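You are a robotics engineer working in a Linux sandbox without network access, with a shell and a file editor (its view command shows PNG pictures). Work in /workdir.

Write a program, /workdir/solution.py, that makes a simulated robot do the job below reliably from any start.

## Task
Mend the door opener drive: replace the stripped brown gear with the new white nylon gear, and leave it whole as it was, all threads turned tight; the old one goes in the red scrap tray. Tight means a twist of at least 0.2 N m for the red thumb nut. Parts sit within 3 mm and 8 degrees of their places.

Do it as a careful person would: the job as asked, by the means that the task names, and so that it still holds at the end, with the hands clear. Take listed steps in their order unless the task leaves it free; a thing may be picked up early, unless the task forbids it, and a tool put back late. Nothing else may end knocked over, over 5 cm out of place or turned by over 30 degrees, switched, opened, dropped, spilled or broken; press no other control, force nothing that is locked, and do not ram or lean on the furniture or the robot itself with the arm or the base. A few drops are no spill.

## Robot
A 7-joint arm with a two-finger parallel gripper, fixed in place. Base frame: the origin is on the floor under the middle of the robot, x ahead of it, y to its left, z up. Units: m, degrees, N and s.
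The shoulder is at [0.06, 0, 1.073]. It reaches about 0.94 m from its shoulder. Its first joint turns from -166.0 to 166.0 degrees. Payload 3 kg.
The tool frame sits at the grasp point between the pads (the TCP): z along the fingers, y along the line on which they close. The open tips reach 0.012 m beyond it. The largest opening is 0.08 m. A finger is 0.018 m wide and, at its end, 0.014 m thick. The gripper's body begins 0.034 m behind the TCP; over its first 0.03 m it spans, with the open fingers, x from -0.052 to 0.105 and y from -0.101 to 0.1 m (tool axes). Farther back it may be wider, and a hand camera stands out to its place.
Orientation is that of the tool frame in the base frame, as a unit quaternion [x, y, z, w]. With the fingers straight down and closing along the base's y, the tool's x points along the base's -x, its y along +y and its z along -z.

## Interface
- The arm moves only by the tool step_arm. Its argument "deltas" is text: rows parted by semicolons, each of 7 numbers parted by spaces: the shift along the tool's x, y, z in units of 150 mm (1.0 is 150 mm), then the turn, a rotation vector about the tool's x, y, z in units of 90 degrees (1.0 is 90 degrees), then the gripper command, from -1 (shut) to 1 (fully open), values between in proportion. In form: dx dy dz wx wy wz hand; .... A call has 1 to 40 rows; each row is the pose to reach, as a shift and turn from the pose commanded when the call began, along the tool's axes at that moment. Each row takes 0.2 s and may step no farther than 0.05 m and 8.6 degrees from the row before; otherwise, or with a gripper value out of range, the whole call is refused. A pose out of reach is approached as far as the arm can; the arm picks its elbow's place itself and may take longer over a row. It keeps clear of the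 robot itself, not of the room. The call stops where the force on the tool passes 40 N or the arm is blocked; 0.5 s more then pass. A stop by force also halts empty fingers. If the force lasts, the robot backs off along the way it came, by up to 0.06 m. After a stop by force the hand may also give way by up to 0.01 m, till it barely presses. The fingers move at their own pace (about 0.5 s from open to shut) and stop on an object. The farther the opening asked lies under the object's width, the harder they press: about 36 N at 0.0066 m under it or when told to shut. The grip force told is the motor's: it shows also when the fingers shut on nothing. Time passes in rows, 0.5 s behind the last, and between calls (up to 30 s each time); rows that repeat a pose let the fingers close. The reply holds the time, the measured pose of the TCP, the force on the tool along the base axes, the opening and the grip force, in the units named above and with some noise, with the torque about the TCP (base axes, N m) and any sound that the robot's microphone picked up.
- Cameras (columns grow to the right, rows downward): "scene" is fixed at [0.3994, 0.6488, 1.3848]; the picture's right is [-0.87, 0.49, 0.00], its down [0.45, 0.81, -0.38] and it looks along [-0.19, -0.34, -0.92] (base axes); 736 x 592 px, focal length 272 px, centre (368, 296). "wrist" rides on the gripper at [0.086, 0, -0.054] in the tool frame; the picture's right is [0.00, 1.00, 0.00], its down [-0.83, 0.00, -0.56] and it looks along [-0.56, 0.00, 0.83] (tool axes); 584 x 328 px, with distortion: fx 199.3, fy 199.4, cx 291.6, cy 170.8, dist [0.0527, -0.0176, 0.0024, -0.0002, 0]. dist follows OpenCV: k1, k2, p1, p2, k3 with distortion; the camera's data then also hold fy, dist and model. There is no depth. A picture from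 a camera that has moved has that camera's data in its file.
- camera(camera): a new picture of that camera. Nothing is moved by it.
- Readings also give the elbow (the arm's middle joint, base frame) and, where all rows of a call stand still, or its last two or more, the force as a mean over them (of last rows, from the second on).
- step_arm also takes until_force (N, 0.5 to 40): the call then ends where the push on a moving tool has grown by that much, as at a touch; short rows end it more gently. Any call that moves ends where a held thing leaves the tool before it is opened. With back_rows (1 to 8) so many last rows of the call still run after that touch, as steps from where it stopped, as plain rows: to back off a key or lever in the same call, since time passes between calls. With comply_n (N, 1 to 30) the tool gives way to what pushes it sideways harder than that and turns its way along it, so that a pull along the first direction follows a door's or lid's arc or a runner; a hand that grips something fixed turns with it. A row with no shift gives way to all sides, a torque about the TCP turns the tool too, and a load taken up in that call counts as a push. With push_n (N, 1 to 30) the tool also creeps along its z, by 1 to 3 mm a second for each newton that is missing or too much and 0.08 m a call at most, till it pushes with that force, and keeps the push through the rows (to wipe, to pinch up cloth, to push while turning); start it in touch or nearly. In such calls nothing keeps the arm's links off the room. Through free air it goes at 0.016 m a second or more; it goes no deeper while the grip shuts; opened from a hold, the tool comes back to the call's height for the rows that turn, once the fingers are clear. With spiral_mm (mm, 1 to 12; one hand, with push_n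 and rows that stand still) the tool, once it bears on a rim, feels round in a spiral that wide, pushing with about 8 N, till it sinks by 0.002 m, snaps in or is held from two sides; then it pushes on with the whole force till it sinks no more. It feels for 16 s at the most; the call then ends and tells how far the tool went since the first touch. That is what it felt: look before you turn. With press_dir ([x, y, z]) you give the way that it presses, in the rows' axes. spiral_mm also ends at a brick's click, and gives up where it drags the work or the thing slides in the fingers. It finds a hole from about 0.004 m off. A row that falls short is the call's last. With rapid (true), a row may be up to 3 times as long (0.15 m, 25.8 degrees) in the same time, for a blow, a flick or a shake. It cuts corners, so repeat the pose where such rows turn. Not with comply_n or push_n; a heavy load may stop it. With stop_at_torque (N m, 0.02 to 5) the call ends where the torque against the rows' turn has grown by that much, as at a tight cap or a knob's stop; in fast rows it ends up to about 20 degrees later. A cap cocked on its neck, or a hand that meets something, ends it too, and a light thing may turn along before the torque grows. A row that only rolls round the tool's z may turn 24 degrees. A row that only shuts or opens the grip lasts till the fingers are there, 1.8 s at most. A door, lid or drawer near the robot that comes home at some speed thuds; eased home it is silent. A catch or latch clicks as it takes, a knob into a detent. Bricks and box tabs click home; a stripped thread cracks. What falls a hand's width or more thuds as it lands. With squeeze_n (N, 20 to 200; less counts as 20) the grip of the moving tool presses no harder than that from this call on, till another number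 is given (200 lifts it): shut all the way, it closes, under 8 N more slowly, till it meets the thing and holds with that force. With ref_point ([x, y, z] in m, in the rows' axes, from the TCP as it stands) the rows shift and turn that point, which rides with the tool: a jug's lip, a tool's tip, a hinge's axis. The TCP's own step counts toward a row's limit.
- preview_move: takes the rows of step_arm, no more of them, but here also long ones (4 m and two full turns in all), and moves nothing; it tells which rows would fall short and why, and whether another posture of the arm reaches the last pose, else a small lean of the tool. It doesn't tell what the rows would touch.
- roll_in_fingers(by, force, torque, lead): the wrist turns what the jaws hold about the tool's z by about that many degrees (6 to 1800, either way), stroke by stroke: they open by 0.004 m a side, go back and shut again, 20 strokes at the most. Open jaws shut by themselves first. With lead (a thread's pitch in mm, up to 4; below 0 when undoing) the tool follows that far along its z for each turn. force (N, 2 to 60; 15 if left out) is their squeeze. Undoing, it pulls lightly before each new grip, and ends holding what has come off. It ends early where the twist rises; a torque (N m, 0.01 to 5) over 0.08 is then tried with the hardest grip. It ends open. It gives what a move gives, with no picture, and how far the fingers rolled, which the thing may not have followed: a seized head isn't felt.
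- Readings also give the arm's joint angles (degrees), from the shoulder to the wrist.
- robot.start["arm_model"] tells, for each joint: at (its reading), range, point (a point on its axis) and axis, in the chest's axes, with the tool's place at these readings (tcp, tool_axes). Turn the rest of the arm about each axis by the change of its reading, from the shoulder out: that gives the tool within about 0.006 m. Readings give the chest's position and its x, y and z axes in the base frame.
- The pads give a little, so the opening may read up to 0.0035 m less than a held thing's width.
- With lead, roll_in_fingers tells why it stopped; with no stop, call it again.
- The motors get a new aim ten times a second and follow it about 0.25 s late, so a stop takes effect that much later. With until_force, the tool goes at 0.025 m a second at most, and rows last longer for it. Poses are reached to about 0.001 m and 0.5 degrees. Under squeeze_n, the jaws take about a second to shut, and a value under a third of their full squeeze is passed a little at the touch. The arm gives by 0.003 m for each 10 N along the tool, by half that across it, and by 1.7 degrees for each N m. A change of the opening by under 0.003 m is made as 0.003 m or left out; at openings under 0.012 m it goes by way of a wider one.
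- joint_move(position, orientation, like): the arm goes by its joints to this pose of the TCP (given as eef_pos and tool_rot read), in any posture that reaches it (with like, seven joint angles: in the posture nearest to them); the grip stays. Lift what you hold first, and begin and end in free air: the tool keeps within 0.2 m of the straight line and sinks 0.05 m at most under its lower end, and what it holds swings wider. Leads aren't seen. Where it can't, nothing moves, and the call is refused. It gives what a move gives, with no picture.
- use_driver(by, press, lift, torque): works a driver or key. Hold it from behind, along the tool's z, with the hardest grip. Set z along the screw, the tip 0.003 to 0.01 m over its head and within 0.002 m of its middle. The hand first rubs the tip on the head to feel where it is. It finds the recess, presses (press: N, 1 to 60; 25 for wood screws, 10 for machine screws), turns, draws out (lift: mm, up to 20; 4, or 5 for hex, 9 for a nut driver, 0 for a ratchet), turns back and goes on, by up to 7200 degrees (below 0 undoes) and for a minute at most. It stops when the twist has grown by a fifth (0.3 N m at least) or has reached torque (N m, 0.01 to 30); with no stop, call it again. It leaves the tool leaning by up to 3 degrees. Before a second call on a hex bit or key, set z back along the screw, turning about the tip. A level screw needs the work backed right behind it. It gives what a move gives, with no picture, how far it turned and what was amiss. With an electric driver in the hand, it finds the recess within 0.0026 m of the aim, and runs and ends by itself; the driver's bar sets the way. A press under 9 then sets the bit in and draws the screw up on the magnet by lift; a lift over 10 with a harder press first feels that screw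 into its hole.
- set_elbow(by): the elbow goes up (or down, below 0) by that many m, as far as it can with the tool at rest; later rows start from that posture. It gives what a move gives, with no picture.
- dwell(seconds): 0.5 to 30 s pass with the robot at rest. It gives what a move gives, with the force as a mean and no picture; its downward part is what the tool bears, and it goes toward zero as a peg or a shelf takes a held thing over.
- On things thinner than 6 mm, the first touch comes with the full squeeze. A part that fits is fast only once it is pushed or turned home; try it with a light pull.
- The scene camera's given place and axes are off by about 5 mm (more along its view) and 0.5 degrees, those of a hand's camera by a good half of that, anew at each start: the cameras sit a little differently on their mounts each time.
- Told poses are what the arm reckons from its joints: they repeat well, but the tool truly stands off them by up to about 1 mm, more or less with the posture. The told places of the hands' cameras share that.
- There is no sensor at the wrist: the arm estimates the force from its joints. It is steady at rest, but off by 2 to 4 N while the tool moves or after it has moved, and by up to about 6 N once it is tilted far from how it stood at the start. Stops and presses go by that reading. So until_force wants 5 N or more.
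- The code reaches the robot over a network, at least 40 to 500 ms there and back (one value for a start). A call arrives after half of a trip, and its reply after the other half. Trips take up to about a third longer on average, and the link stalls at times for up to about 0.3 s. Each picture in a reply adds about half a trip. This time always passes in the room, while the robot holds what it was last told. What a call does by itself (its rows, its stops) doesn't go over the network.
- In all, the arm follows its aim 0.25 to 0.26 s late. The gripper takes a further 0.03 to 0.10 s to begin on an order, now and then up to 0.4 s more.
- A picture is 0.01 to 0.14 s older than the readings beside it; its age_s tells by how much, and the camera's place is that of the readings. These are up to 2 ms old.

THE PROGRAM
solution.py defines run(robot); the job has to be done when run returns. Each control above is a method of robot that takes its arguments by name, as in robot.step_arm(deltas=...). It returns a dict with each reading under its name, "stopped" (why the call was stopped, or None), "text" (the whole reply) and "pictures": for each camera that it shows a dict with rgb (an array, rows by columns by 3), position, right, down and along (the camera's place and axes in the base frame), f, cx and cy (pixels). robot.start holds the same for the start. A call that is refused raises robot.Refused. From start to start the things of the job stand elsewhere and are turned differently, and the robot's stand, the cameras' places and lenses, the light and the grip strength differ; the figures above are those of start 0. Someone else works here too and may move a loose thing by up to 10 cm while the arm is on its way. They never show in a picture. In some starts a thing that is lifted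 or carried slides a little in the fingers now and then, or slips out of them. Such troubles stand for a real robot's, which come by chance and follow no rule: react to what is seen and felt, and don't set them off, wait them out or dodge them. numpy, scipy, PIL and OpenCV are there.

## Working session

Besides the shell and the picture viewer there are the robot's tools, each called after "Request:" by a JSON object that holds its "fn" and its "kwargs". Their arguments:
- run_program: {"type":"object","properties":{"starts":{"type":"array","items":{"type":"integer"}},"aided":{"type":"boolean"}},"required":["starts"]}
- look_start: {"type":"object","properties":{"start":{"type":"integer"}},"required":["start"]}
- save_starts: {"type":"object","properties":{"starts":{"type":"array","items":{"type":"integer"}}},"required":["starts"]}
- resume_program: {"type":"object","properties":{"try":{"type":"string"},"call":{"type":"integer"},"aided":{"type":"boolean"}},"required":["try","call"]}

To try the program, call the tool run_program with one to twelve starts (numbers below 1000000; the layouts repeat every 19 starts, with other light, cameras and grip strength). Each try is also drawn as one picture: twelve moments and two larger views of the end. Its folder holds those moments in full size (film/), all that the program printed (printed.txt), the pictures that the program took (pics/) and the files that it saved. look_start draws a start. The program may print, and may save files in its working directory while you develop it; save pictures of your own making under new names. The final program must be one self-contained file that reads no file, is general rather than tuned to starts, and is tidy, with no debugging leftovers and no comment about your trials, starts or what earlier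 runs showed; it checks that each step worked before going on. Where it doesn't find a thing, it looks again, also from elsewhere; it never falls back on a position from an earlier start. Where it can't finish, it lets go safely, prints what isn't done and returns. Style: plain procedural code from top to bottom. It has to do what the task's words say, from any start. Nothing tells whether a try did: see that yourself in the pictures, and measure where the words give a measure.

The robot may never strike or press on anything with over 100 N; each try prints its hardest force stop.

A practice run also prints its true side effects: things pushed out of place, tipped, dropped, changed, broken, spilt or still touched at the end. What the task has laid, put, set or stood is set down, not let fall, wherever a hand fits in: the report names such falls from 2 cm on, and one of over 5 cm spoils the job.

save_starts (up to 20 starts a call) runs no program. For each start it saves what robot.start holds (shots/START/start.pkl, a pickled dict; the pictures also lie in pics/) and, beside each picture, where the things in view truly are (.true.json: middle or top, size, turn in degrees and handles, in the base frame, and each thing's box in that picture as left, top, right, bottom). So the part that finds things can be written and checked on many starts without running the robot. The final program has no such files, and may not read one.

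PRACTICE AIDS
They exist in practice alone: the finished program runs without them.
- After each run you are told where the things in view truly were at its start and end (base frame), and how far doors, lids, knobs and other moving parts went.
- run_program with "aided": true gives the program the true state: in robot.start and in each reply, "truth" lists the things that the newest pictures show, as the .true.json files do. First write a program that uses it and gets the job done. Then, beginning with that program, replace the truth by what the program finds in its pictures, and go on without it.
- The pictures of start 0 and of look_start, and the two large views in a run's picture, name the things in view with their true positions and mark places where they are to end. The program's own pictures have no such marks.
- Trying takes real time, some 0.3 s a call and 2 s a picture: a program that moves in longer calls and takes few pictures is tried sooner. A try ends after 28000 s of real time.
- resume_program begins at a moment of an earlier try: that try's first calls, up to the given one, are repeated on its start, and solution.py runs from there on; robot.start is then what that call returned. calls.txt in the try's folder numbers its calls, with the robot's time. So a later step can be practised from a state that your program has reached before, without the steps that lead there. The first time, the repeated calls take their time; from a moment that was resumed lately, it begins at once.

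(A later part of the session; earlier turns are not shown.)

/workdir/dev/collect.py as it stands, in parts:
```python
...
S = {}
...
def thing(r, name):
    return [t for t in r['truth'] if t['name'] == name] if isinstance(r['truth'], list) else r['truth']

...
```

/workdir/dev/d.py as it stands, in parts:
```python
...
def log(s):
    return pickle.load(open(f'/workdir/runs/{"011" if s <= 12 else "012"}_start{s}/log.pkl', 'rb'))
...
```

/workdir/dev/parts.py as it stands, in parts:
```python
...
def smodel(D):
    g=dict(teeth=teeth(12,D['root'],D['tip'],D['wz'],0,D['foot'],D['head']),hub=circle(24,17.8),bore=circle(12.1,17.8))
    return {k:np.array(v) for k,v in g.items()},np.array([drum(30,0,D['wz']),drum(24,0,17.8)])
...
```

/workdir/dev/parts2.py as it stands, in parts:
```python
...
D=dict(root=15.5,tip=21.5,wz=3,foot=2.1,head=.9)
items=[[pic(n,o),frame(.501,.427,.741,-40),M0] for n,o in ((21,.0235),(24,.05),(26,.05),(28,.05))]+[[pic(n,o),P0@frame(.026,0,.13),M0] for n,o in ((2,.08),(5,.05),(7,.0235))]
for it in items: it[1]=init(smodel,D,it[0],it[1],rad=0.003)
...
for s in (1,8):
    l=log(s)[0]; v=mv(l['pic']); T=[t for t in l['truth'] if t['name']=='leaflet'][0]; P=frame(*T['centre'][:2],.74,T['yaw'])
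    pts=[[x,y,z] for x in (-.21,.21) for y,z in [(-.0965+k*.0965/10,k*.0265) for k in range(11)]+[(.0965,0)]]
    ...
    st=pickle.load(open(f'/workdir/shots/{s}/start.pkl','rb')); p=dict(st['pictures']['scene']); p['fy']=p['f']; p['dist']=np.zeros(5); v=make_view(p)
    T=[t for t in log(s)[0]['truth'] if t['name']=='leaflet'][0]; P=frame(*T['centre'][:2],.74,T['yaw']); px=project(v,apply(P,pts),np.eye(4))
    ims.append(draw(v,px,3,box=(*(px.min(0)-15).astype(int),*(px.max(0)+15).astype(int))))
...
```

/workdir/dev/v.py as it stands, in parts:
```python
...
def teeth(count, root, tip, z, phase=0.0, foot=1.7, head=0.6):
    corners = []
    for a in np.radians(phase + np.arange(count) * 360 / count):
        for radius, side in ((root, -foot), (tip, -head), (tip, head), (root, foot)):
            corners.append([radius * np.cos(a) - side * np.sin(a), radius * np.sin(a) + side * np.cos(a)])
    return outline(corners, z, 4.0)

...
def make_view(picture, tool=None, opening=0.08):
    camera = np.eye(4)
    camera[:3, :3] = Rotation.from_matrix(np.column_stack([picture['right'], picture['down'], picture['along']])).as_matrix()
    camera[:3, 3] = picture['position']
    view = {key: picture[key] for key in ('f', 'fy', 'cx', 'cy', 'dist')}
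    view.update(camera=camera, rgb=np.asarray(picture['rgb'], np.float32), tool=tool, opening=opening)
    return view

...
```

View /workdir/pics/m.png

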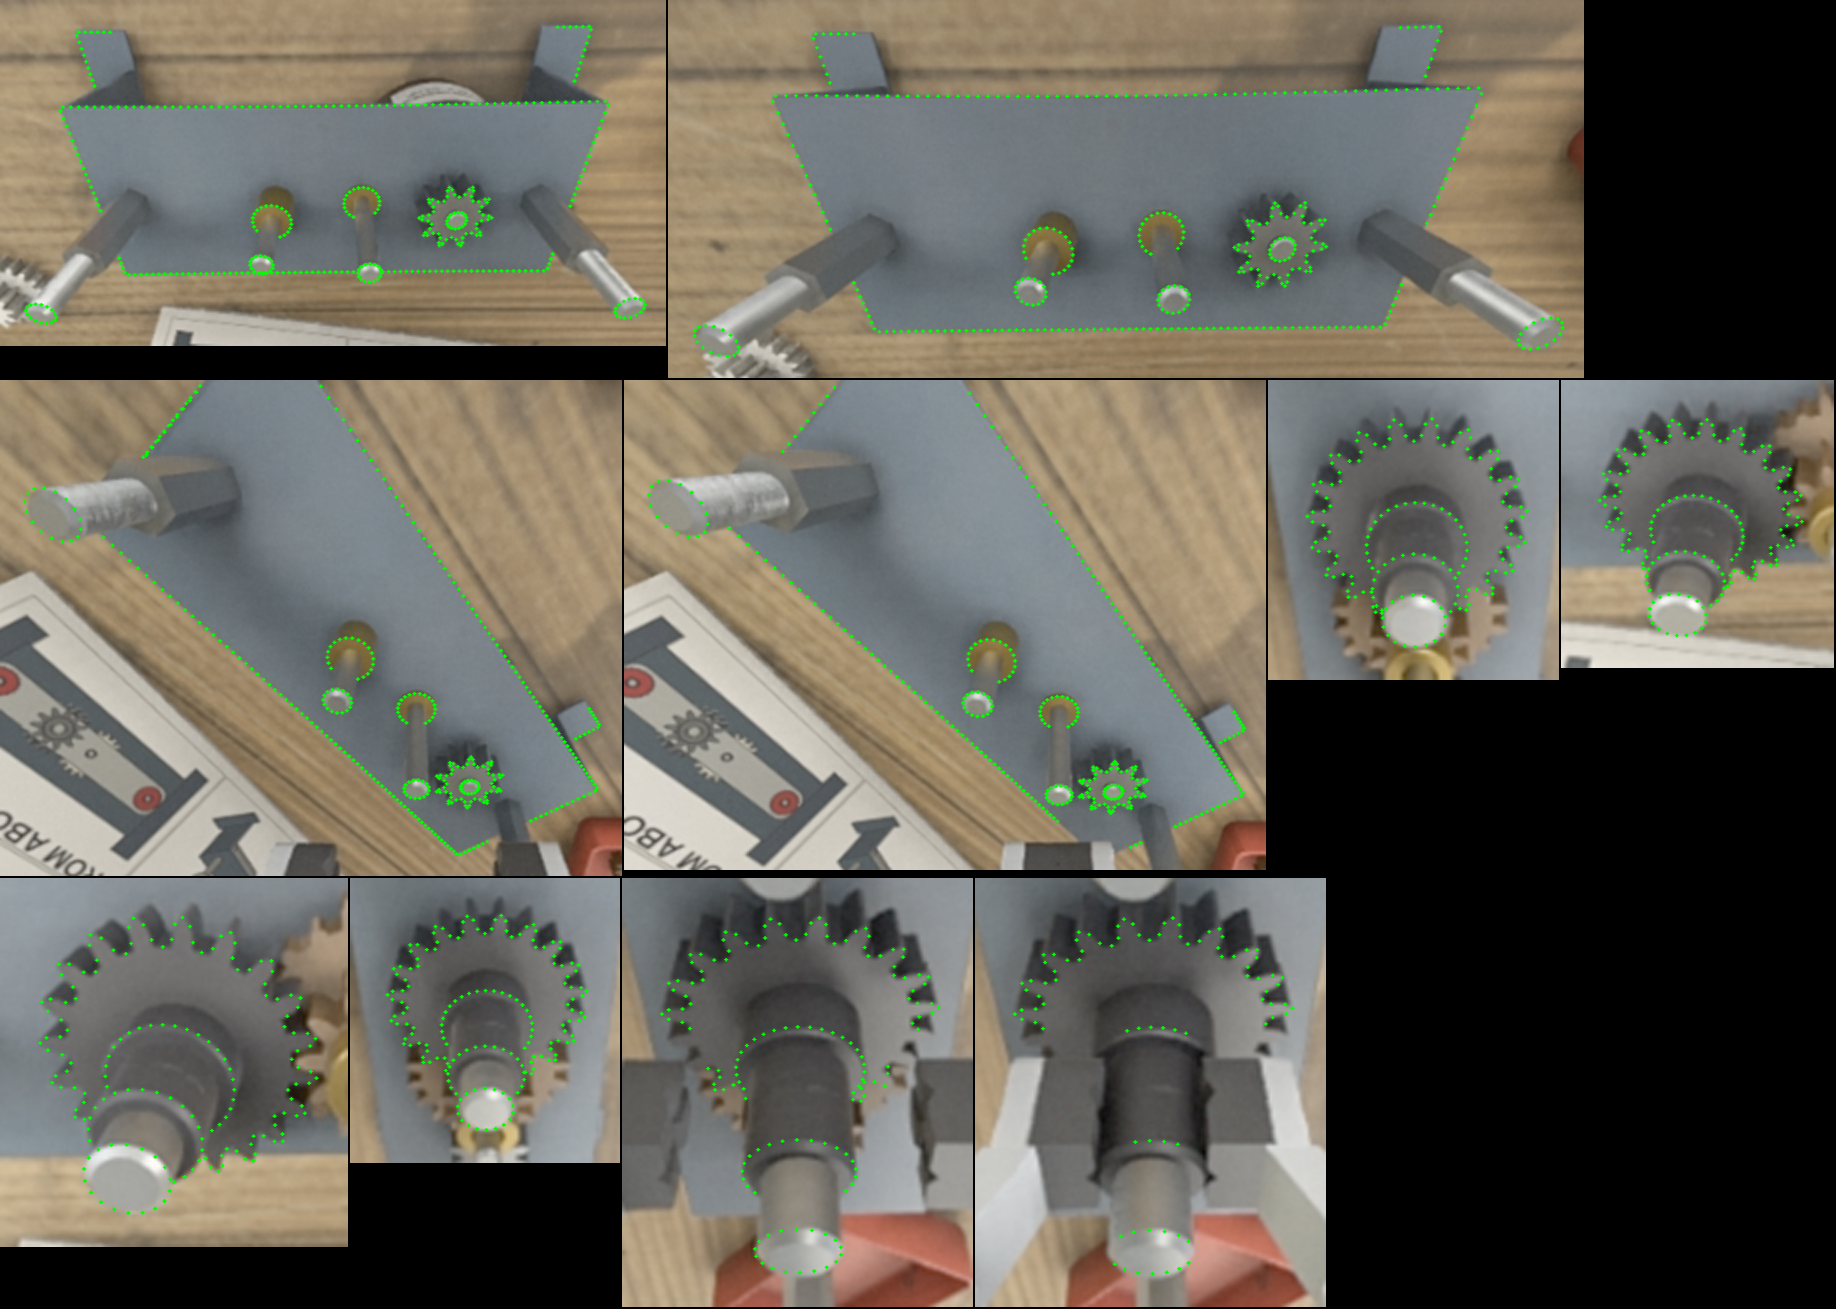

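```bash
cd /workdir && python3 - <<'E'
s=open('dev/parts2.py').read()
s=s.replace("T=[t for t in l['truth'] if t['name']=='leaflet'][0]","T=[t for l2 in log(s) for t in l2['truth'] if t['name']=='leaflet'][0]").replace("T=[t for t in log(s)[0]['truth'] if t['name']=='leaflet'][0]","T=[t for l2 in log(s) for t in l2['truth'] if t['name']=='leaflet'][0]")
s=s.replace("((21,.0235),(24,.05),(26,.05),(28,.05))","((24,.05),(26,.05),(28,.05))")
open('dev/parts2.py','w').write(s)
s=open('dev/parts.py').read()
s=s.replace("teeth(12,","teeth(11,"); open('dev/parts.py','w').write(s)
E
python3 dev/parts2.py
```

```text
   init 0.74 [751.5 389.5 741.   -8. ]
   init 0.72 [751.  389.5 741.   -8. ]
   init 0.72 [751.  389.5 741.   -8. ]
   init 0.46 [759. 537. 741.  -2.]
   init 0.66 [759.5 536.5 741.   -2. ]
   init 0.62 [759.5 536.  741.   -2. ]
{'root': 22.23, 'tip': 27.63, 'wz': 11.95, 'foot': 2.19, 'head': 1.07, 'r2': 9.45, 't2': 14.83, 'z2': 28.63, 'f2': 2.11, 'h2': 1.0, 'bd': 8.22}
{'big': (0.18, 0.99), 'small': (0.18, 0.91), 'bore': (0.22, 1.0)}
   init 0.36 [502.5 429.5 741.  -40. ]
   init 0.46 [502.  428.5 741.  -40. ]
   init 0.31 [501. 426. 741. -40.]
   init 0.36 [533.42 581.41 871.33 -39.53]
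   init 0.43 [532.42 581.91 871.33 -39.53]
   init 0.44 [533.42 583.41 871.33 -39.53]
{'root': 14.74, 'tip': 21.85, 'wz': 3.68, 'foot': 3.04, 'head': 1.39}
{'teeth': (0.39, 0.66), 'hub': (0.4, 0.74), 'bore': (0.22, 0.95)}
{'l': 128.39, 'w': 97.69, 'z': 28.42, 'c': 6.61, 'fl': 126.53, 'fw': 97.68}
{'rim': (0.28, 0.88), 'foot': (0.4, 0.78)}
```

View /workdir/pics/m.png

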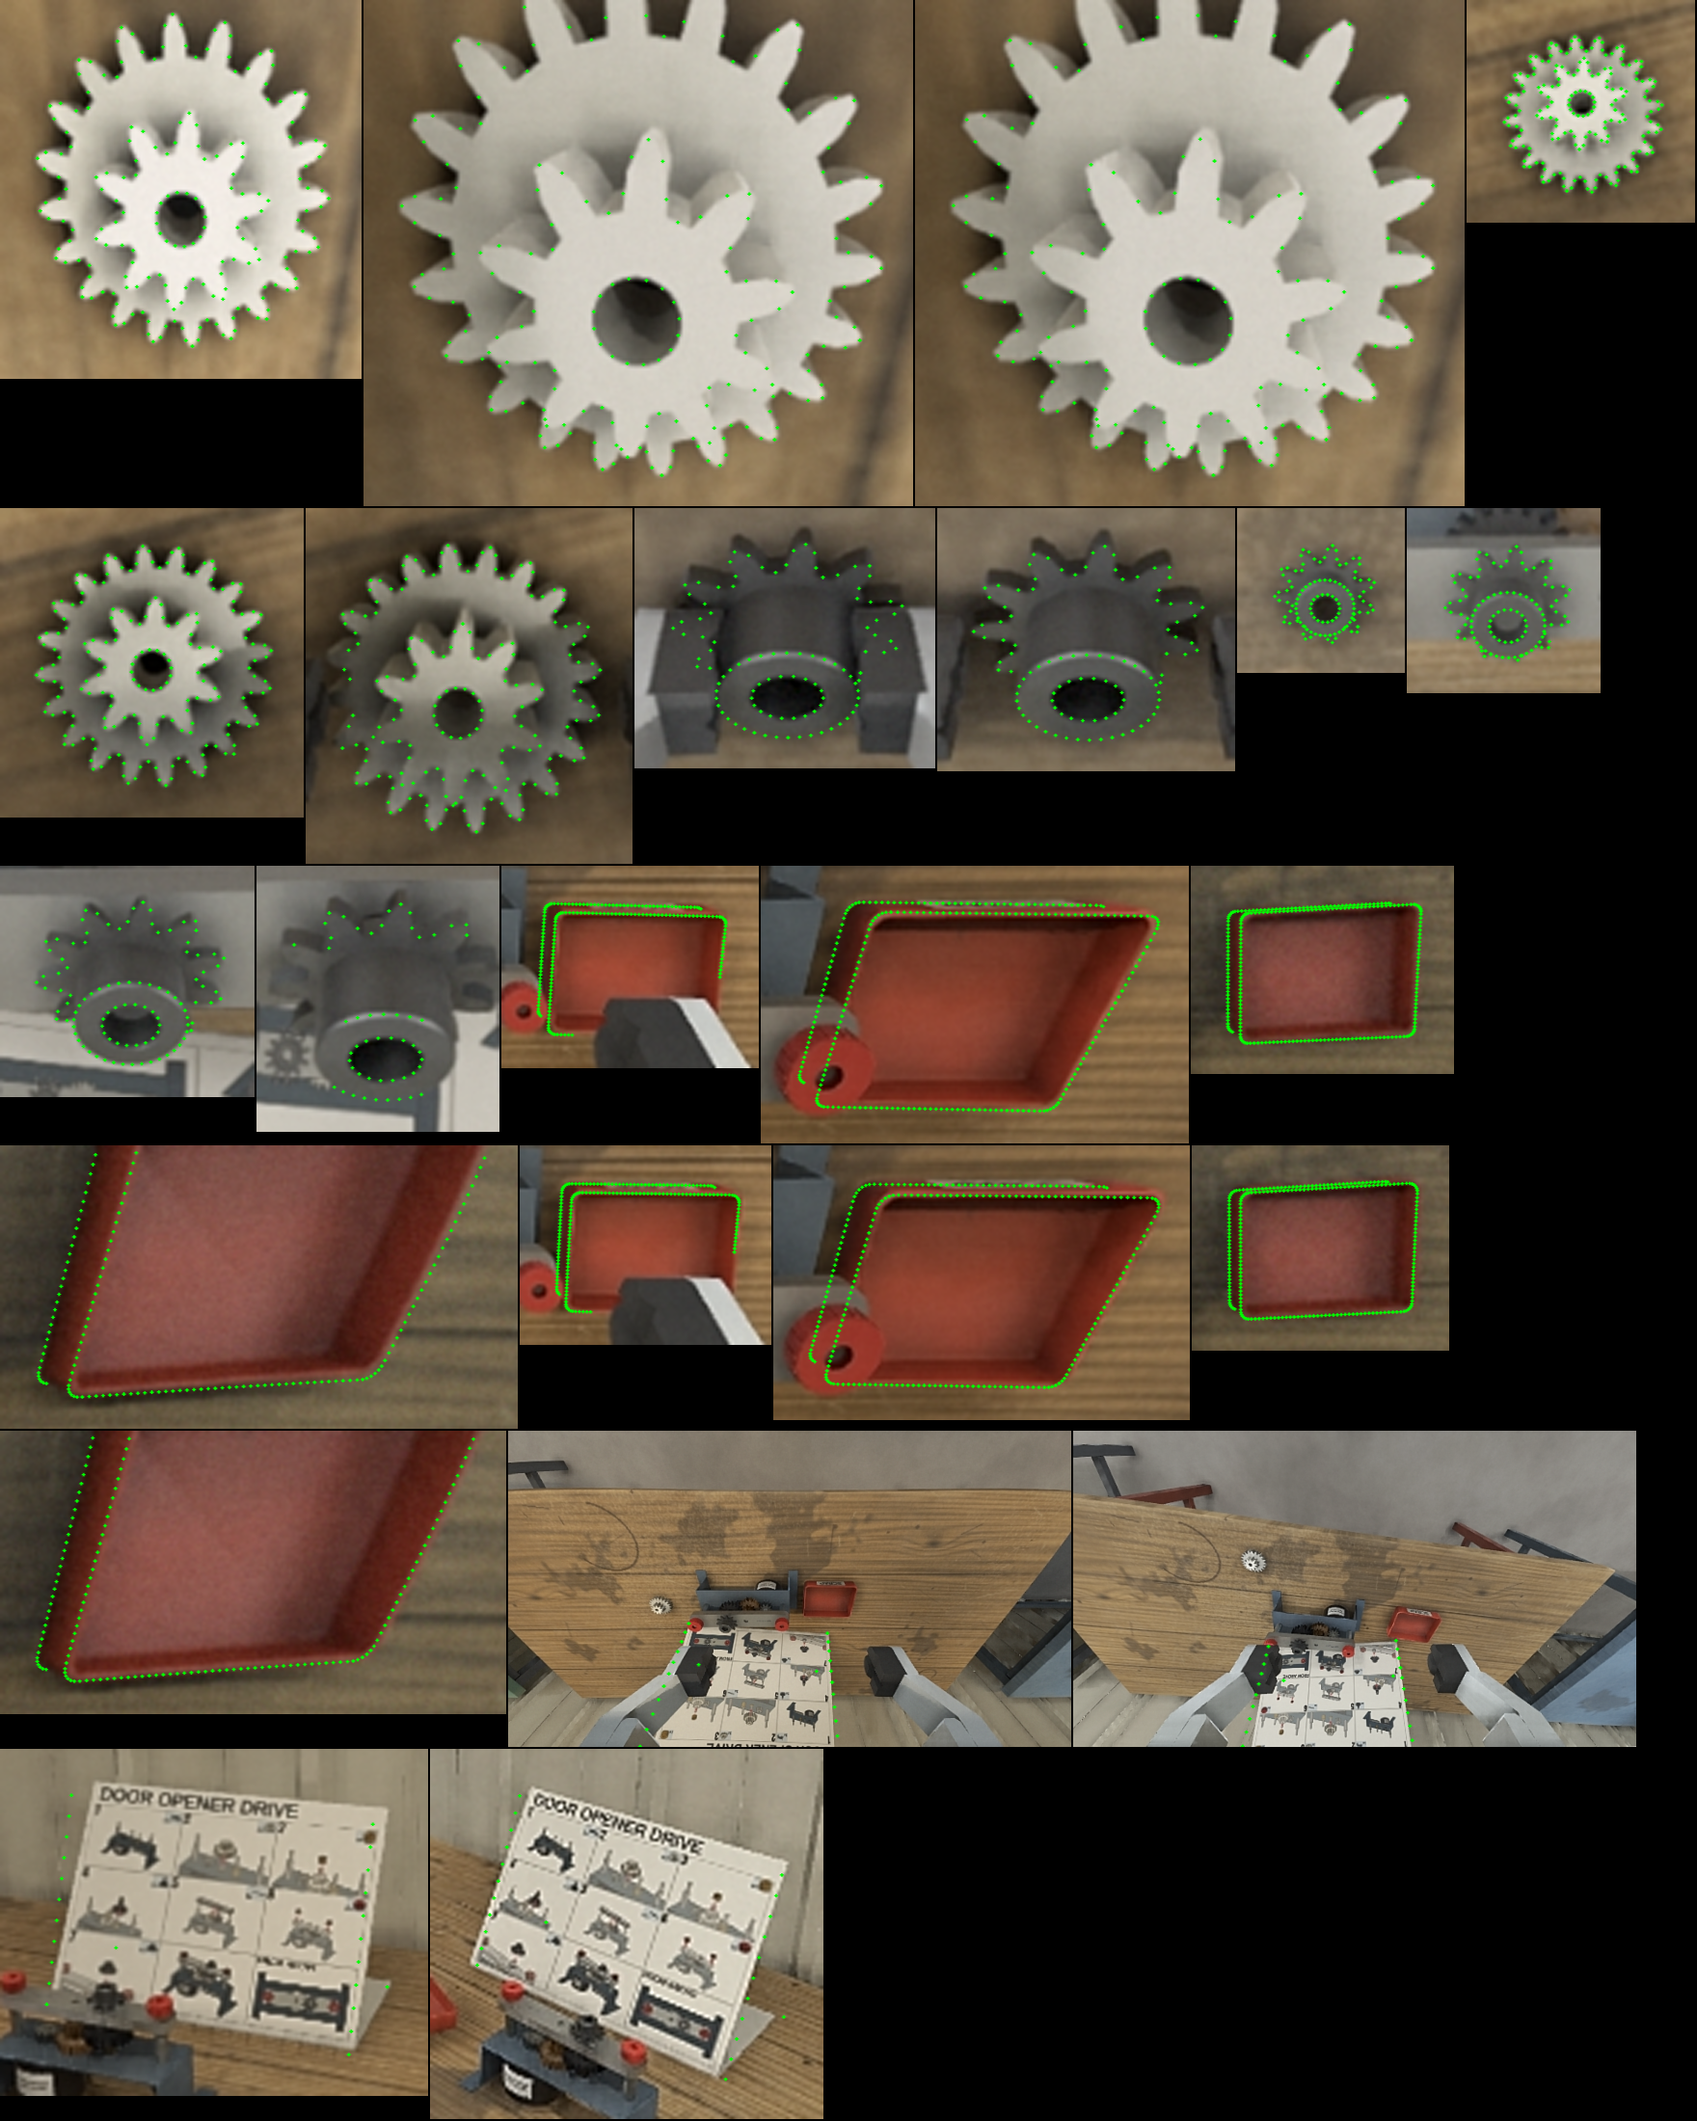

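```bash
cd /workdir && cat > dev/p1_shapes.py <<'E'
"""Replaces the stripped gear of the door opener drive.

Every thing has a small model of solids and edges. The edges are fitted to the hand camera's
pictures to find and check the things, and the solids keep the hand clear of them.
"""
import cv2
import numpy as np
from scipy.spatial.transform import Rotation

MM = 0.001
SHOULDER = np.array([0.06, 0.0, 1.073])
BENCH_HEIGHT = 0.74     # for the first search; then it is measured under the drive
CAMERA_IN_TOOL = np.array([[0, -0.82709, -0.56207, 0.0867], [1, 0, 0, -0.00035],
                           [0, -0.56207, 0.82709, -0.0537], [0, 0, 0, 1]])
THREAD_PITCH = 1.25     # mm
NUT_TORQUE = 0.32       # N m

arm = {}        # the latest readings, the opening asked for, and the camera's true mounting
things = {}     # name: (holder, pose in the holder's frame); holders are bench, drive and hand
bench = {}      # its height, the overview picture, and the places kept free for parts


# Poses

def frame(x, y, z, yaw=0.0):
    return motion([x, y, z, 0, 0, yaw])


def motion(six):
    """The pose for a shift and a rotation vector in degrees."""
    pose = np.eye(4)
    pose[:3, :3] = Rotation.from_rotvec(six[3:], degrees=True).as_matrix()
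    pose[:3, 3] = six[:3]
    return pose


def difference(a, b):
    """The shift and rotation vector that lead from pose a to pose b, in a's axes."""
    step = np.linalg.inv(a) @ b
    return np.r_[step[:3, 3], Rotation.from_matrix(step[:3, :3]).as_rotvec(degrees=True)]


def apply(pose, points):
    return np.asarray(points, float) @ pose[:3, :3].T + pose[:3, 3]


def yaw_of(pose):
    return np.degrees(np.arctan2(pose[1, 0], pose[0, 0]))


def wrap(angle, period=360.0):
    return (angle + period / 2) % period - period / 2


def azimuth(point):
    return np.degrees(np.arctan2(point[1] - SHOULDER[1], point[0] - SHOULDER[0]))


def raised(pose, height):
    return frame(0, 0, height) @ pose


def tool_pose(point, yaw, lean=0.0):
    """Fingers down and the camera's side toward yaw; a lean tips the fingers that way."""
    return frame(*point, yaw) @ motion([0, 0, 0, 0, -lean, 0]) @ np.diag([1.0, -1, -1, 1])


def grid(radius, step):
    ticks = np.arange(-int(radius / step), int(radius / step) + 1) * step
    return np.array([[x, y, 0] for x in ticks for y in ticks])


# Models, in mm. An edge is a row of points, each with its direction.

def line(start, end, spacing=3.0):
    start, end = np.array(start, float), np.array(end, float)
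    length = np.linalg.norm(end - start)
    count = int(np.ceil(length / spacing))
    return [[*(start + (end - start) * (i + 0.5) / count) * MM, *(end - start) / length]
            for i in range(count)]


def loop(corners, z, spacing=3.0):
    return [row for a, b in zip(corners, corners[1:] + corners[:1])
            for row in line([*a, z], [*b, z], spacing)]


def circle(diameter, z, x=0.0):
    turns = np.linspace(0, 2 * np.pi, max(16, int(1.5 * diameter)), endpoint=False)
    return [[(x + diameter / 2 * np.cos(a)) * MM, diameter / 2 * np.sin(a) * MM, z * MM,
             -np.sin(a), np.cos(a), 0] for a in turns]


def rectangle(length, width, z, corner=0.0, spacing=3.0):
    corners = [[sx * (length / 2 - corner) + corner * np.cos(a),
                sy * (width / 2 - corner) + corner * np.sin(a)]
               for k, (sx, sy) in enumerate([(1, 1), (-1, 1), (-1, -1), (1, -1)])
               for a in np.radians(90 * k + np.linspace(0, 90, 7 if corner else 1))]
    return loop(corners, z, spacing)


def teeth(count, root, tip, z, phase=0.0, foot=2.15, head=1.0):
    corners = [[radius * np.cos(a) - side * np.sin(a), radius * np.sin(a) + side * np.cos(a)]
               for a in np.radians(phase + np.arange(count) * 360 / count)
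               for radius, side in ((root, -foot), (tip, -head), (tip, head), (root, foot))]
    return loop(corners, z, 4.0)


def box(length, width, low, high, x=0.0, corner=0.0):
    return np.array([x, length / 2, width / 2, corner, low, high]) * MM


def drum(diameter, low, high, x=0.0):
    return box(diameter, diameter, low, high, x, diameter / 2)


def model(colour, pitch, solids, edges, **handling):
    """pitch is the turn after which the thing looks the same, 0 if it is round."""
    return dict(colour=colour, pitch=pitch, solids=np.array(solids), edges=np.array(edges),
                **handling)


def gear_model(colour):
    return model(colour, 36, [drum(54, 0, 12), drum(29, 12, 28.3)],
                 teeth(20, 22.2, 27.6, 12, 9) + teeth(10, 9.5, 14.8, 28.3) + circle(8.2, 28.3),
                 seat=(-12, 72), grip=28, width=27.5, jaws=44, turn=-36, free=54)


def nut_model(x):
    return model('red', 0, [drum(27.5, 0, 18)], circle(27.5, 18) + circle(8.4, 18),
                 seat=(x, 124), grip=15, width=27, jaws=42, turn=-90, free=20)


# Handling: seat (along the drive, up), grip height, width when held, jaws' opening beside the
# part, the tool's turn against the drive, and the lift that frees the part from its pins.
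MODELS = {
    'drive': model(
        'blue', 360,
        [box(212, 84, 0, 68.6), box(252, 120, 0, 5.9), drum(16, 68, 112, 89),
         drum(16, 68, 112, -89), drum(8, 112, 137, 89), drum(8, 112, 137, -89),
         drum(8, 68, 120, -12), drum(8, 68, 115, 26), drum(16, 68, 86.8, 26)],
        rectangle(211.6, 83.9, 68.6) + circle(8, 120, -12) + circle(8, 115, 26)
        + circle(8, 137, 88.7) + circle(8, 137, -88.7) + circle(16, 86.8, 26)
        + [row for row in rectangle(251.6, 119.6, 5.9) if abs(row[0]) > 0.108]),
    'pinion': model(
        'grey', 36, [drum(29, 0, 13)], teeth(10, 9.7, 14.9, 13) + circle(8, 15), seat=(-50, 72)),
    'brown gear': gear_model('brown'),
    'white gear': gear_model('grey'),
    'collar': model(
        'brass', 0, [drum(18, 0, 10.7)], circle(18, 10.7) + circle(8.8, 10.7) + circle(18, 0.5),
        seat=(-12, 100.3), grip=13.5, width=17, jaws=34, turn=-36, free=26),
    'output gear': model(
        'grey', 18,
        [drum(54, 0, 12.3), drum(23.4, 12, 23), drum(17.7, 23, 42), drum(12, 42, 53)],
        teeth(20, 21.9, 27.2, 12.3, 9) + circle(23.4, 23) + circle(17.7, 42) + circle(12.1, 53),
        seat=(26, 87), grip=39, width=17.3, jaws=36, turn=0, free=35),
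    'bridge': model(
        'grey', 360, [box(208, 36, 0, 12.3, corner=12)],
        rectangle(207.9, 36.1, 12.3, 12) + circle(8.5, 12.3, -12) + circle(18.5, 12.3, 26)
        + circle(9, 12.3, 89) + circle(9, 12.3, -89),
        seat=(0, 112), grip=13.3, width=36, jaws=52, turn=0, free=35),
    'motor-side nut': nut_model(-89),
    'output-side nut': nut_model(89),
    'sprocket': model(
        'grey', 360 / 11, [drum(43, 0, 3.7), drum(24, 3, 18)],
        teeth(11, 14.8, 21.8, 3.7, 0, 3.0, 1.4) + circle(24, 18) + circle(12.1, 18),
        seat=(26, 130), grip=18.5, width=23.5, jaws=40, turn=-90, free=22),
    'tray': model(
        'red', 180, [box(128, 98, 0, 29, corner=6)],
        rectangle(128.4, 97.7, 29, 6.5) + rectangle(128.4, 98.4, 1, 6.5)),
    'leaflet': model(
        'grey', 360, [box(420, 324, -3, 0)], rectangle(420, 324, 0, spacing=8.0),
        stance=motion([0, 0, 0.133, 55, 0, 0])),
}
NUTS = ('motor-side nut', 'output-side nut')
GEARS = ('brown gear', 'white gear')


def pad_edges(opening):
    """The edges of the two finger pads, in the tool's frame."""
    rows = []
    for side in (1, -1):
        y = side * opening / MM / 2
        rows += line([7.4, y + side * 10.1, -3], [7.4, y + side * 10.1, 9], 1.5)
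        rows += line([5.4, y + side * 8.45, -4.85], [-7, y + side * 8.45, -4.85], 1.5)
        rows += line([7.4, y + side * 1.5, 10.95], [7.4, y + side * 9, 10.95], 1.5)
        rows += line([-9, y + side * 1.5, -4.85], [-9, y + side * 7.5, -4.85], 1.5)
    return np.array(rows)


def finger_sections(opening, side):
    """The corners of three cross sections of a finger, from its tip up, in the tool's frame."""
    sections = ((12, 8.5, 0, 14), (-5, 9, 0, 15), (-34, 11, 8, 36))
    return np.array([[[sx * x, side * (opening / MM / 2 + y), z] for sx in (1, -1) for y in ys]
                     for z, x, *ys in sections]) * MM


def hand_points(opening):
    """Points on the fingers, the hand's body, its camera and the wrist, in the tool's frame."""
    points = []
    for side in (1, -1):
        tip, pad, root = finger_sections(opening, side)
        for section in [tip, (tip + pad) / 2, *np.linspace(pad, root, 5)]:
            points += [*section, *(section + section[[1, 3, 0, 2]]) / 2]
    for z, step in ((-0.034, 0.01), (-0.08, 0.02)):
        points += [[x, y, z] for x in np.arange(-0.052, 0.0381, step)
                   for y in np.arange(-0.1, 0.101, step)]
        points += [[x, y, z] for x in np.arange(0.045, 0.1051, step)
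                   for y in np.arange(-0.04, 0.041, step)]
    points += [[0.06 * np.cos(a), 0.06 * np.sin(a), z]
               for a in np.arange(12) * np.pi / 6 for z in (-0.12, -0.16, -0.2)]
    return np.array(points)


def body_points(name):
    """Points round the bottom and the top of a thing's solids, in its own frame."""
    return np.array([[row[0] + x, *row[1:3]] for x, a, b, corner, *ends in MODELS[name]['solids']
                     for z in ends
                     for row in rectangle(2 * a / MM + 0.1, 2 * b / MM + 0.1, z / MM, corner / MM,
                                          10.0)])


def distance(name, pose, points):
    """The signed distance from each point to a thing."""
    local = apply(np.linalg.inv(pose), points)[..., None]
    x, a, b, corner, low, high = MODELS[name]['solids'].T
    dx, dy = np.abs(local[..., 0, :] - x) - a + corner, np.abs(local[..., 1, :]) - b + corner
    side = np.hypot(np.maximum(dx, 0), np.maximum(dy, 0)) + np.minimum(np.maximum(dx, dy), 0)
    side -= corner
    dz = np.maximum(low - local[..., 2, :], local[..., 2, :] - high)
    outside = np.hypot(np.maximum(side, 0), np.maximum(dz, 0))
    return (outside + np.minimum(np.maximum(side, dz), 0)).min(-1)


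# Where things are

def holder_pose(holder):
    if holder == 'drive':
        return things['drive'][1]
    return arm['pose'] if holder == 'hand' else np.eye(4)


def pose_of(name):
    holder, pose = things[name]
    return holder_pose(holder) @ pose


def record(name, holder, pose):
    things[name] = (holder, np.linalg.inv(holder_pose(holder)) @ pose)


def held_by(holder):
    return [name for name in things if things[name][0] == holder]


def seat_pose(name, turn=0.0):
    along, height = MODELS[name]['seat']
    return pose_of('drive') @ frame(along * MM, 0, height * MM, turn)


def front_yaw():
    """The direction square to the drive that points to the robot's side."""
    drive = pose_of('drive')
    inward = azimuth(drive[:3, 3]) + 180
    return inward + wrap(yaw_of(drive) - 90 - inward, 180)

E
cat > dev/p2_vision.py <<'E'

# Seeing

def make_view(picture):
    axes = np.column_stack([picture['right'], picture['down'], picture['along']])
    camera = frame(*picture['position'])
    camera[:3, :3] = Rotation.from_matrix(axes).as_matrix()
    view = dict(picture, camera=camera, tool=camera @ np.linalg.inv(CAMERA_IN_TOOL))
    view['soft'] = cv2.GaussianBlur(np.sqrt(np.float32(picture['rgb']) + 10), (0, 0), 0.7)

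    # Edge strength with its direction as a doubled angle, so that dark and bright sides count alike
    gx, gy = (cv2.Sobel(view['soft'], cv2.CV_32F, *order) / 8 for order in ((1, 0), (0, 1)))
    xx, yy, xy = (gx * gx).sum(2), (gy * gy).sum(2), (gx * gy).sum(2)
    field = np.dstack([xx - yy, 2 * xy]) / (xx + yy + 0.06)[..., None]
    view['field'] = cv2.GaussianBlur(field, (0, 0), 0.8)

    free = np.ones(field.shape[:2], np.float32)
    for side in (1, -1):
        sections = project(view, apply(view['tool'], finger_sections(arm['opening'], side)))
        for pair in (sections[:2], sections[1:]):
            cv2.fillConvexPoly(free, cv2.convexHull(np.int32(pair.reshape(-1, 2).round())), 0)
    view['free'] = cv2.erode(free, np.ones((7, 7)), borderValue=0)
    return view


def project(view, points, mount=None):
    camera = view['camera'] @ (arm['mount'] if mount is None else mount)
    local = apply(np.linalg.inv(camera), points)
    depth = np.maximum(local[..., 2], 1e-3)
    x, y = local[..., 0] / depth, local[..., 1] / depth
    k1, k2, p1, p2, k3 = view['dist']
    r2 = np.minimum(x * x + y * y, 3.5)
    gain = 1 + r2 * (k1 + r2 * (k2 + r2 * k3))
    column = view['f'] * (x * gain + 2 * p1 * x * y + p2 * (r2 + 2 * x * x)) + view['cx']
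    row = view['fy'] * (y * gain + 2 * p2 * x * y + p1 * (r2 + 2 * y * y)) + view['cy']
    return np.stack([column, row], -1)


def sample(image, pixels):
    places = np.float32(pixels).reshape(-1, pixels.shape[-2], 2)
    values = cv2.remap(image, places, None, cv2.INTER_LINEAR)
    return values.reshape(pixels.shape[:-1] + image.shape[2:])


def placed(pose, edges):
    return np.hstack([apply(pose, edges[:, :3]), edges[:, 3:] @ pose[:3, :3].T])


def edge_pixels(view, edges, shifts=0.0):
    """The pixels of edge points, and the unit normals there."""
    pixels = project(view, edges[:, :3] + shifts)
    along = project(view, edges[:, :3] + shifts + 1e-4 * edges[:, 3:]) - pixels
    along /= np.linalg.norm(along, axis=-1, keepdims=True) + 1e-12
    return pixels, np.stack([along[..., 1], -along[..., 0]], -1)


def support(view, edges, shifts=0.0):
    """How well the picture shows these edges: about 0 for not at all, and 1 at best."""
    pixels, normals = edge_pixels(view, edges, shifts)
    field, nx, ny = sample(view['field'], pixels), normals[..., 0], normals[..., 1]
    return (field[..., 0] * (nx * nx - ny * ny) + field[..., 1] * 2 * nx * ny).mean(-1)


def edge_offsets(view, pixels, normals, reach):
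    """How many pixels along each normal the picture's edge lies, and a weight for each."""
    steps = np.arange(-reach - 1, reach + 1.01, 0.5)
    profile = sample(view['soft'], pixels[:, None] + normals[:, None] * steps[:, None])
    slope = np.linalg.norm(profile[:, 2:] - profile[:, :-2], axis=2)
    left, middle, right = slope[:, :-2], slope[:, 1:-1], slope[:, 2:]
    peaks = np.where((middle >= left) & (middle > right), middle, 0)
    nearness = np.exp(-0.5 * (steps[2:-2] / reach) ** 2)
    best = np.arange(len(pixels)), (np.sqrt(peaks) * nearness).argmax(1)
    bend = np.maximum(2 * middle[best] - left[best] - right[best], 1e-6)
    offsets = steps[2:-2][best[1]] + np.clip(0.25 * (right[best] - left[best]) / bend, -0.5, 0.5)
    return offsets, np.minimum(peaks[best] / 0.8, 1) / np.sqrt(1 + (4 * offsets / reach) ** 2)


def visible_edges(view, name, pose):
    """The edges of a thing at this pose that nothing hides, in its own frame."""
    scene = {other: pose_of(other) for other in things if things[other][0] != 'hand'}
    scene.update({other: view['tool'] @ things[other][1] for other in held_by('hand')})
    scene[name] = pose
    edges = MODELS[name]['edges']
    if name == 'drive':
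        for other in held_by('drive'):
            scene[other] = pose @ things[other][1]
            if other == 'bridge' or other in NUTS:
                edges = np.vstack([edges, placed(things[other][1], MODELS[other]['edges'])])
    points = apply(pose, edges[:, :3])
    seen = sample(view['free'], project(view, points)) > 0.99
    rays = (view['camera'] @ arm['mount'])[:3, 3] - points
    lengths = np.linalg.norm(rays, axis=1, keepdims=True)
    steps = np.minimum(np.r_[0.002:0.02:0.002, 0.02:0.25:0.004] / lengths, 1)
    paths = points[:, None] + rays[:, None] * steps[..., None]
    for other, other_pose in scene.items():
        seen[seen] = distance(other, other_pose, paths[seen]).min(1) > 0.0001
    return edges[seen]


def refine(view, edges, pose, freedom, calibrate=False):
    """Fits a pose to the picture's edges; to calibrate, also the camera's mounting."""
    mount, pads = arm['mount'], placed(view['tool'], pad_edges(arm['opening']))[:99 * calibrate]
    spread = np.r_[freedom, np.array([0.003] * 3 + [0.35] * 3) * calibrate] + 1e-9
    change = np.zeros(12)
    for reach in (3, 2, 2, 1.5, 1.5, 1.5):
        current = np.vstack([placed(pose @ motion(change[:6]), edges), pads])
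        pixels, normals = edge_pixels(view, current)
        offsets, weights = edge_offsets(view, pixels, normals, reach)
        columns = []
        for trial in change + 1e-3 * np.diag(spread):
            points = np.vstack([apply(pose @ motion(trial[:6]), edges[:, :3]), pads[:, :3]])
            moved = project(view, points, mount @ motion(trial[6:])) - pixels
            columns.append(1e3 * (moved * normals).sum(1) * weights)
        slopes = np.array(columns)
        change += spread * np.linalg.solve(slopes @ slopes.T + np.eye(12),
                                           slopes @ (offsets * weights) - change / spread)
        arm['mount'] = mount @ motion(change[6:]) if calibrate else mount
    return pose @ motion(change[:6])


def track(view, name, guess, radius=0.006, turn=None, rise=0.0007, tilt=0.0):
    """The pose of a thing within radius and turn of a guess, and the picture's support for it."""
    edges = visible_edges(view, name, guess)
    if len(edges) < 12:
        return guess, 0.0
    pitch = MODELS[name]['pitch']
    turn = (pitch / 2 if pitch < 90 else 3.0) if turn is None else turn
    step = max(np.linalg.norm(guess[:3, 3] - view['camera'][:3, 3]) / view['f'], radius / 14)
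    size = np.linalg.norm(edges[:, :2], axis=1).max()
    yaws = np.linspace(-turn, turn, 2 * int(np.ceil(np.radians(turn) * size / step)) + 1)
    shifts, few = grid(radius, step), edges[::1 + len(edges) // 120]
    centre = frame(*guess[:3, 3])
    poses = [centre @ frame(0, 0, 0, yaw) @ np.linalg.inv(centre) @ guess for yaw in yaws]
    scores = np.array([support(view, placed(pose, few), shifts[:, None]) for pose in poses])
    which, where = np.unravel_index(scores.argmax(), scores.shape)
    pose = frame(*shifts[where]) @ poses[which]
    edges = visible_edges(view, name, pose)
    if len(edges) < 12:
        return guess, 0.0
    pose = refine(view, edges, pose, [0.003, 0.003, rise, tilt, tilt, 3.0 * (pitch > 0)])
    return pose, support(view, placed(pose, edges))


def colour_map(view, colour):
    """How much each pixel has of a colour, from 0 to 1, judged against the bench's wood."""
    logs = np.log(cv2.GaussianBlur(np.float32(view['rgb']), (0, 0), 0.8) + 8)
    red, blue = logs[..., 0] - logs[..., 1], logs[..., 2] - logs[..., 1]
    wood = (red - blue > 0.35) & (red < 0.5)
    if wood.any():
        red, blue = red - np.median(red[wood]), blue - np.median(blue[wood])
    relief = cv2.GaussianBlur(np.linalg.norm(view['field'], axis=2), (0, 0), 2)
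    amount = {'red': red - 0.4, 'grey': blue - red - 0.36, 'blue': blue - red - 0.7,
              'brass': -blue - 0.2, 'brown': np.minimum(relief - 0.35, 0.3 - blue + red),
              'wood': np.minimum(0.4 - red, 0.4 - blue + red)}[colour]
    return np.clip(0.5 + 4 * amount, 0, 1) * view['free']


def hunt(view, name, centre, radius):
    """Looks for a thing standing on the bench, by colour and then by edges. None if not there."""
    shape = MODELS[name]
    _, a, b, corner, _, top = shape['solids'][0] / MM
    step = max(min(b / 3, 10) * MM, radius / 80)
    rim = min(b / 2.5, 12)
    inner, outer = (np.array(rectangle(2 * (a + d), 2 * (b + d), top, 0.9 * (b + d) * (corner == b),
                                       max(a, 24) / 4))[:, :3] for d in (-rim, 1.5 * rim))
    yaw_step = np.degrees(step / (a * MM))
    yaws = np.arange(0, 360 if 'stance' in shape else 180, yaw_step) if a > b else [0.0]
    tint = colour_map(view, shape['colour'])
    shifts = grid(radius, step) + [centre[0], centre[1], bench['height']]
    shifts = shifts[sample(tint, project(view, shifts + [0, 0, top * MM])[None])[0]
                    >= 0.2 * (a == b)]
    for other in things:
        if other != name and things[other][0] != 'hand':
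            shifts = shifts[distance(other, pose_of(other), shifts + [0, 0, 0.005]) > 0.005]
    if not len(shifts):
        return None
    poses = [frame(0, 0, 0, yaw) @ shape.get('stance', np.eye(4)) for yaw in yaws]
    scores = np.array([sample(tint, project(view, apply(pose, inner) + shifts[:, None])).mean(1)
                       - sample(tint, project(view, apply(pose, outer) + shifts[:, None])).mean(1)
                       for pose in poses])
    found = []
    while len(found) < 5 and scores.max() > 0.2:
        which, where = np.unravel_index(scores.argmax(), scores.shape)
        guess = frame(*shifts[where]) @ poses[which]
        pose, score = track(view, name, guess, 1.5 * step, yaw_step if a > b else None)
        found.append((score, scores.max(), pose))
        scores[:, np.linalg.norm(shifts - shifts[where], axis=1) < 1.5 * b * MM] = 0
    debug('hunt', name, [(round(float(s), 2), round(float(t), 2), np.round(p[:2, 3], 3)) for s, t, p in found])  #D
    found = [entry for entry in found if entry[0] > 0.25]
    return max(found, key=lambda entry: entry[0] + entry[1])[2] if found else None


def align_camera(view):
    """Corrects the camera's place on its mount from where it sees the finger pads."""
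    pads, axes = placed(view['tool'], pad_edges(arm['opening'])), view['camera'][:3, :3]
    shifts = np.vstack([grid(0.01, 0.0005) + [0, 0, z] for z in np.arange(-0.01, 0.011, 0.002)])
    arm['mount'] = frame(*shifts[support(view, pads, -(shifts @ axes.T)[:, None]).argmax()])
    refine(view, np.empty((0, 6)), np.eye(4), np.zeros(6), calibrate=True)
    return support(view, pads)

E
cat > dev/p9_debug.py <<'E'

def debug(*words):  #D
    print('  [%.0f]' % arm.get('t', 0), *words)  #D
E
cat dev/p1_shapes.py dev/p2_vision.py dev/p9_debug.py > dev/sol.py
cat > dev/t1.py <<'E'
import sys,time; sys.path.insert(0,'/workdir/dev')
from d import *; import sol as S
from sol import *
np.set_printoptions(precision=2,suppress=True,linewidth=200)
def err(P,T): return np.r_[(P[:2,3]-T['centre'][:2])*1000, wrap(yaw_of(P)-T['yaw'])] if P is not None else None
S.debug=lambda *a:None
for s in map(int,sys.argv[1:]):
    L=log(s); things.clear(); bench['height']=0.74; arm.update(opening=0.08,mount=np.eye(4),pose=np.eye(4))
    T={t['name']:t for l in L for t in l['truth']}
    t0=time.time(); q=align_camera(make_view(L[0]['pic'])); out=[s,round(q,2)]
    for k in (0,1):
        things.clear(); v=make_view(L[k]['pic'])
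        P=hunt(v,'drive',v['tool'][:3,3],0.5); out+=['| drive',err(P,T['door opener drive'])]
        record('drive','bench',frame(*T['door opener drive']['centre'][:2],.74,T['door opener drive']['yaw']))
        for n in ('bridge',*NUTS): record(n,'drive',seat_pose(n))
        c=pose_of('drive')[:3,3]
        for n,tn in (('leaflet','leaflet'),('tray','red scrap tray'),('white gear','white nylon gear')):
            P=hunt(v,n,c,0.45); out+=[n[:5],err(P,T[tn])]
            if P is not None: record(n,'bench',P)
    print(*out,round(time.time()-t0,1))
E
python3 dev/t1.py 1 2 3
```

```text
1 0.92 | drive [   0.78   -1.35 -179.73] leafl [-16.04 127.31 174.69] tray [   1.75   -1.01 -178.53] white None | drive None leafl [-592.82 -204.26 -174.39] tray [  1.65  -2.52 179.14] white None 12.8
2 0.94 | drive [-48.02 -51.96 171.91] leafl [-3.92  4.57  1.06] tray [  -0.02   -3.54 -179.31] white None | drive [   0.79   -0.78 -179.77] leafl [-0.54 -1.63  0.06] tray [  -0.33   -3.57 -179.62] white None 12.1
3 0.93 | drive None leafl [-529.02 -237.7  -127.73] tray [ -2.98  -1.83 179.34] white None | drive None leafl [-636.97 -301.97 -175.76] tray [   0.53   -0.08 -179.42] white None 11.8
```

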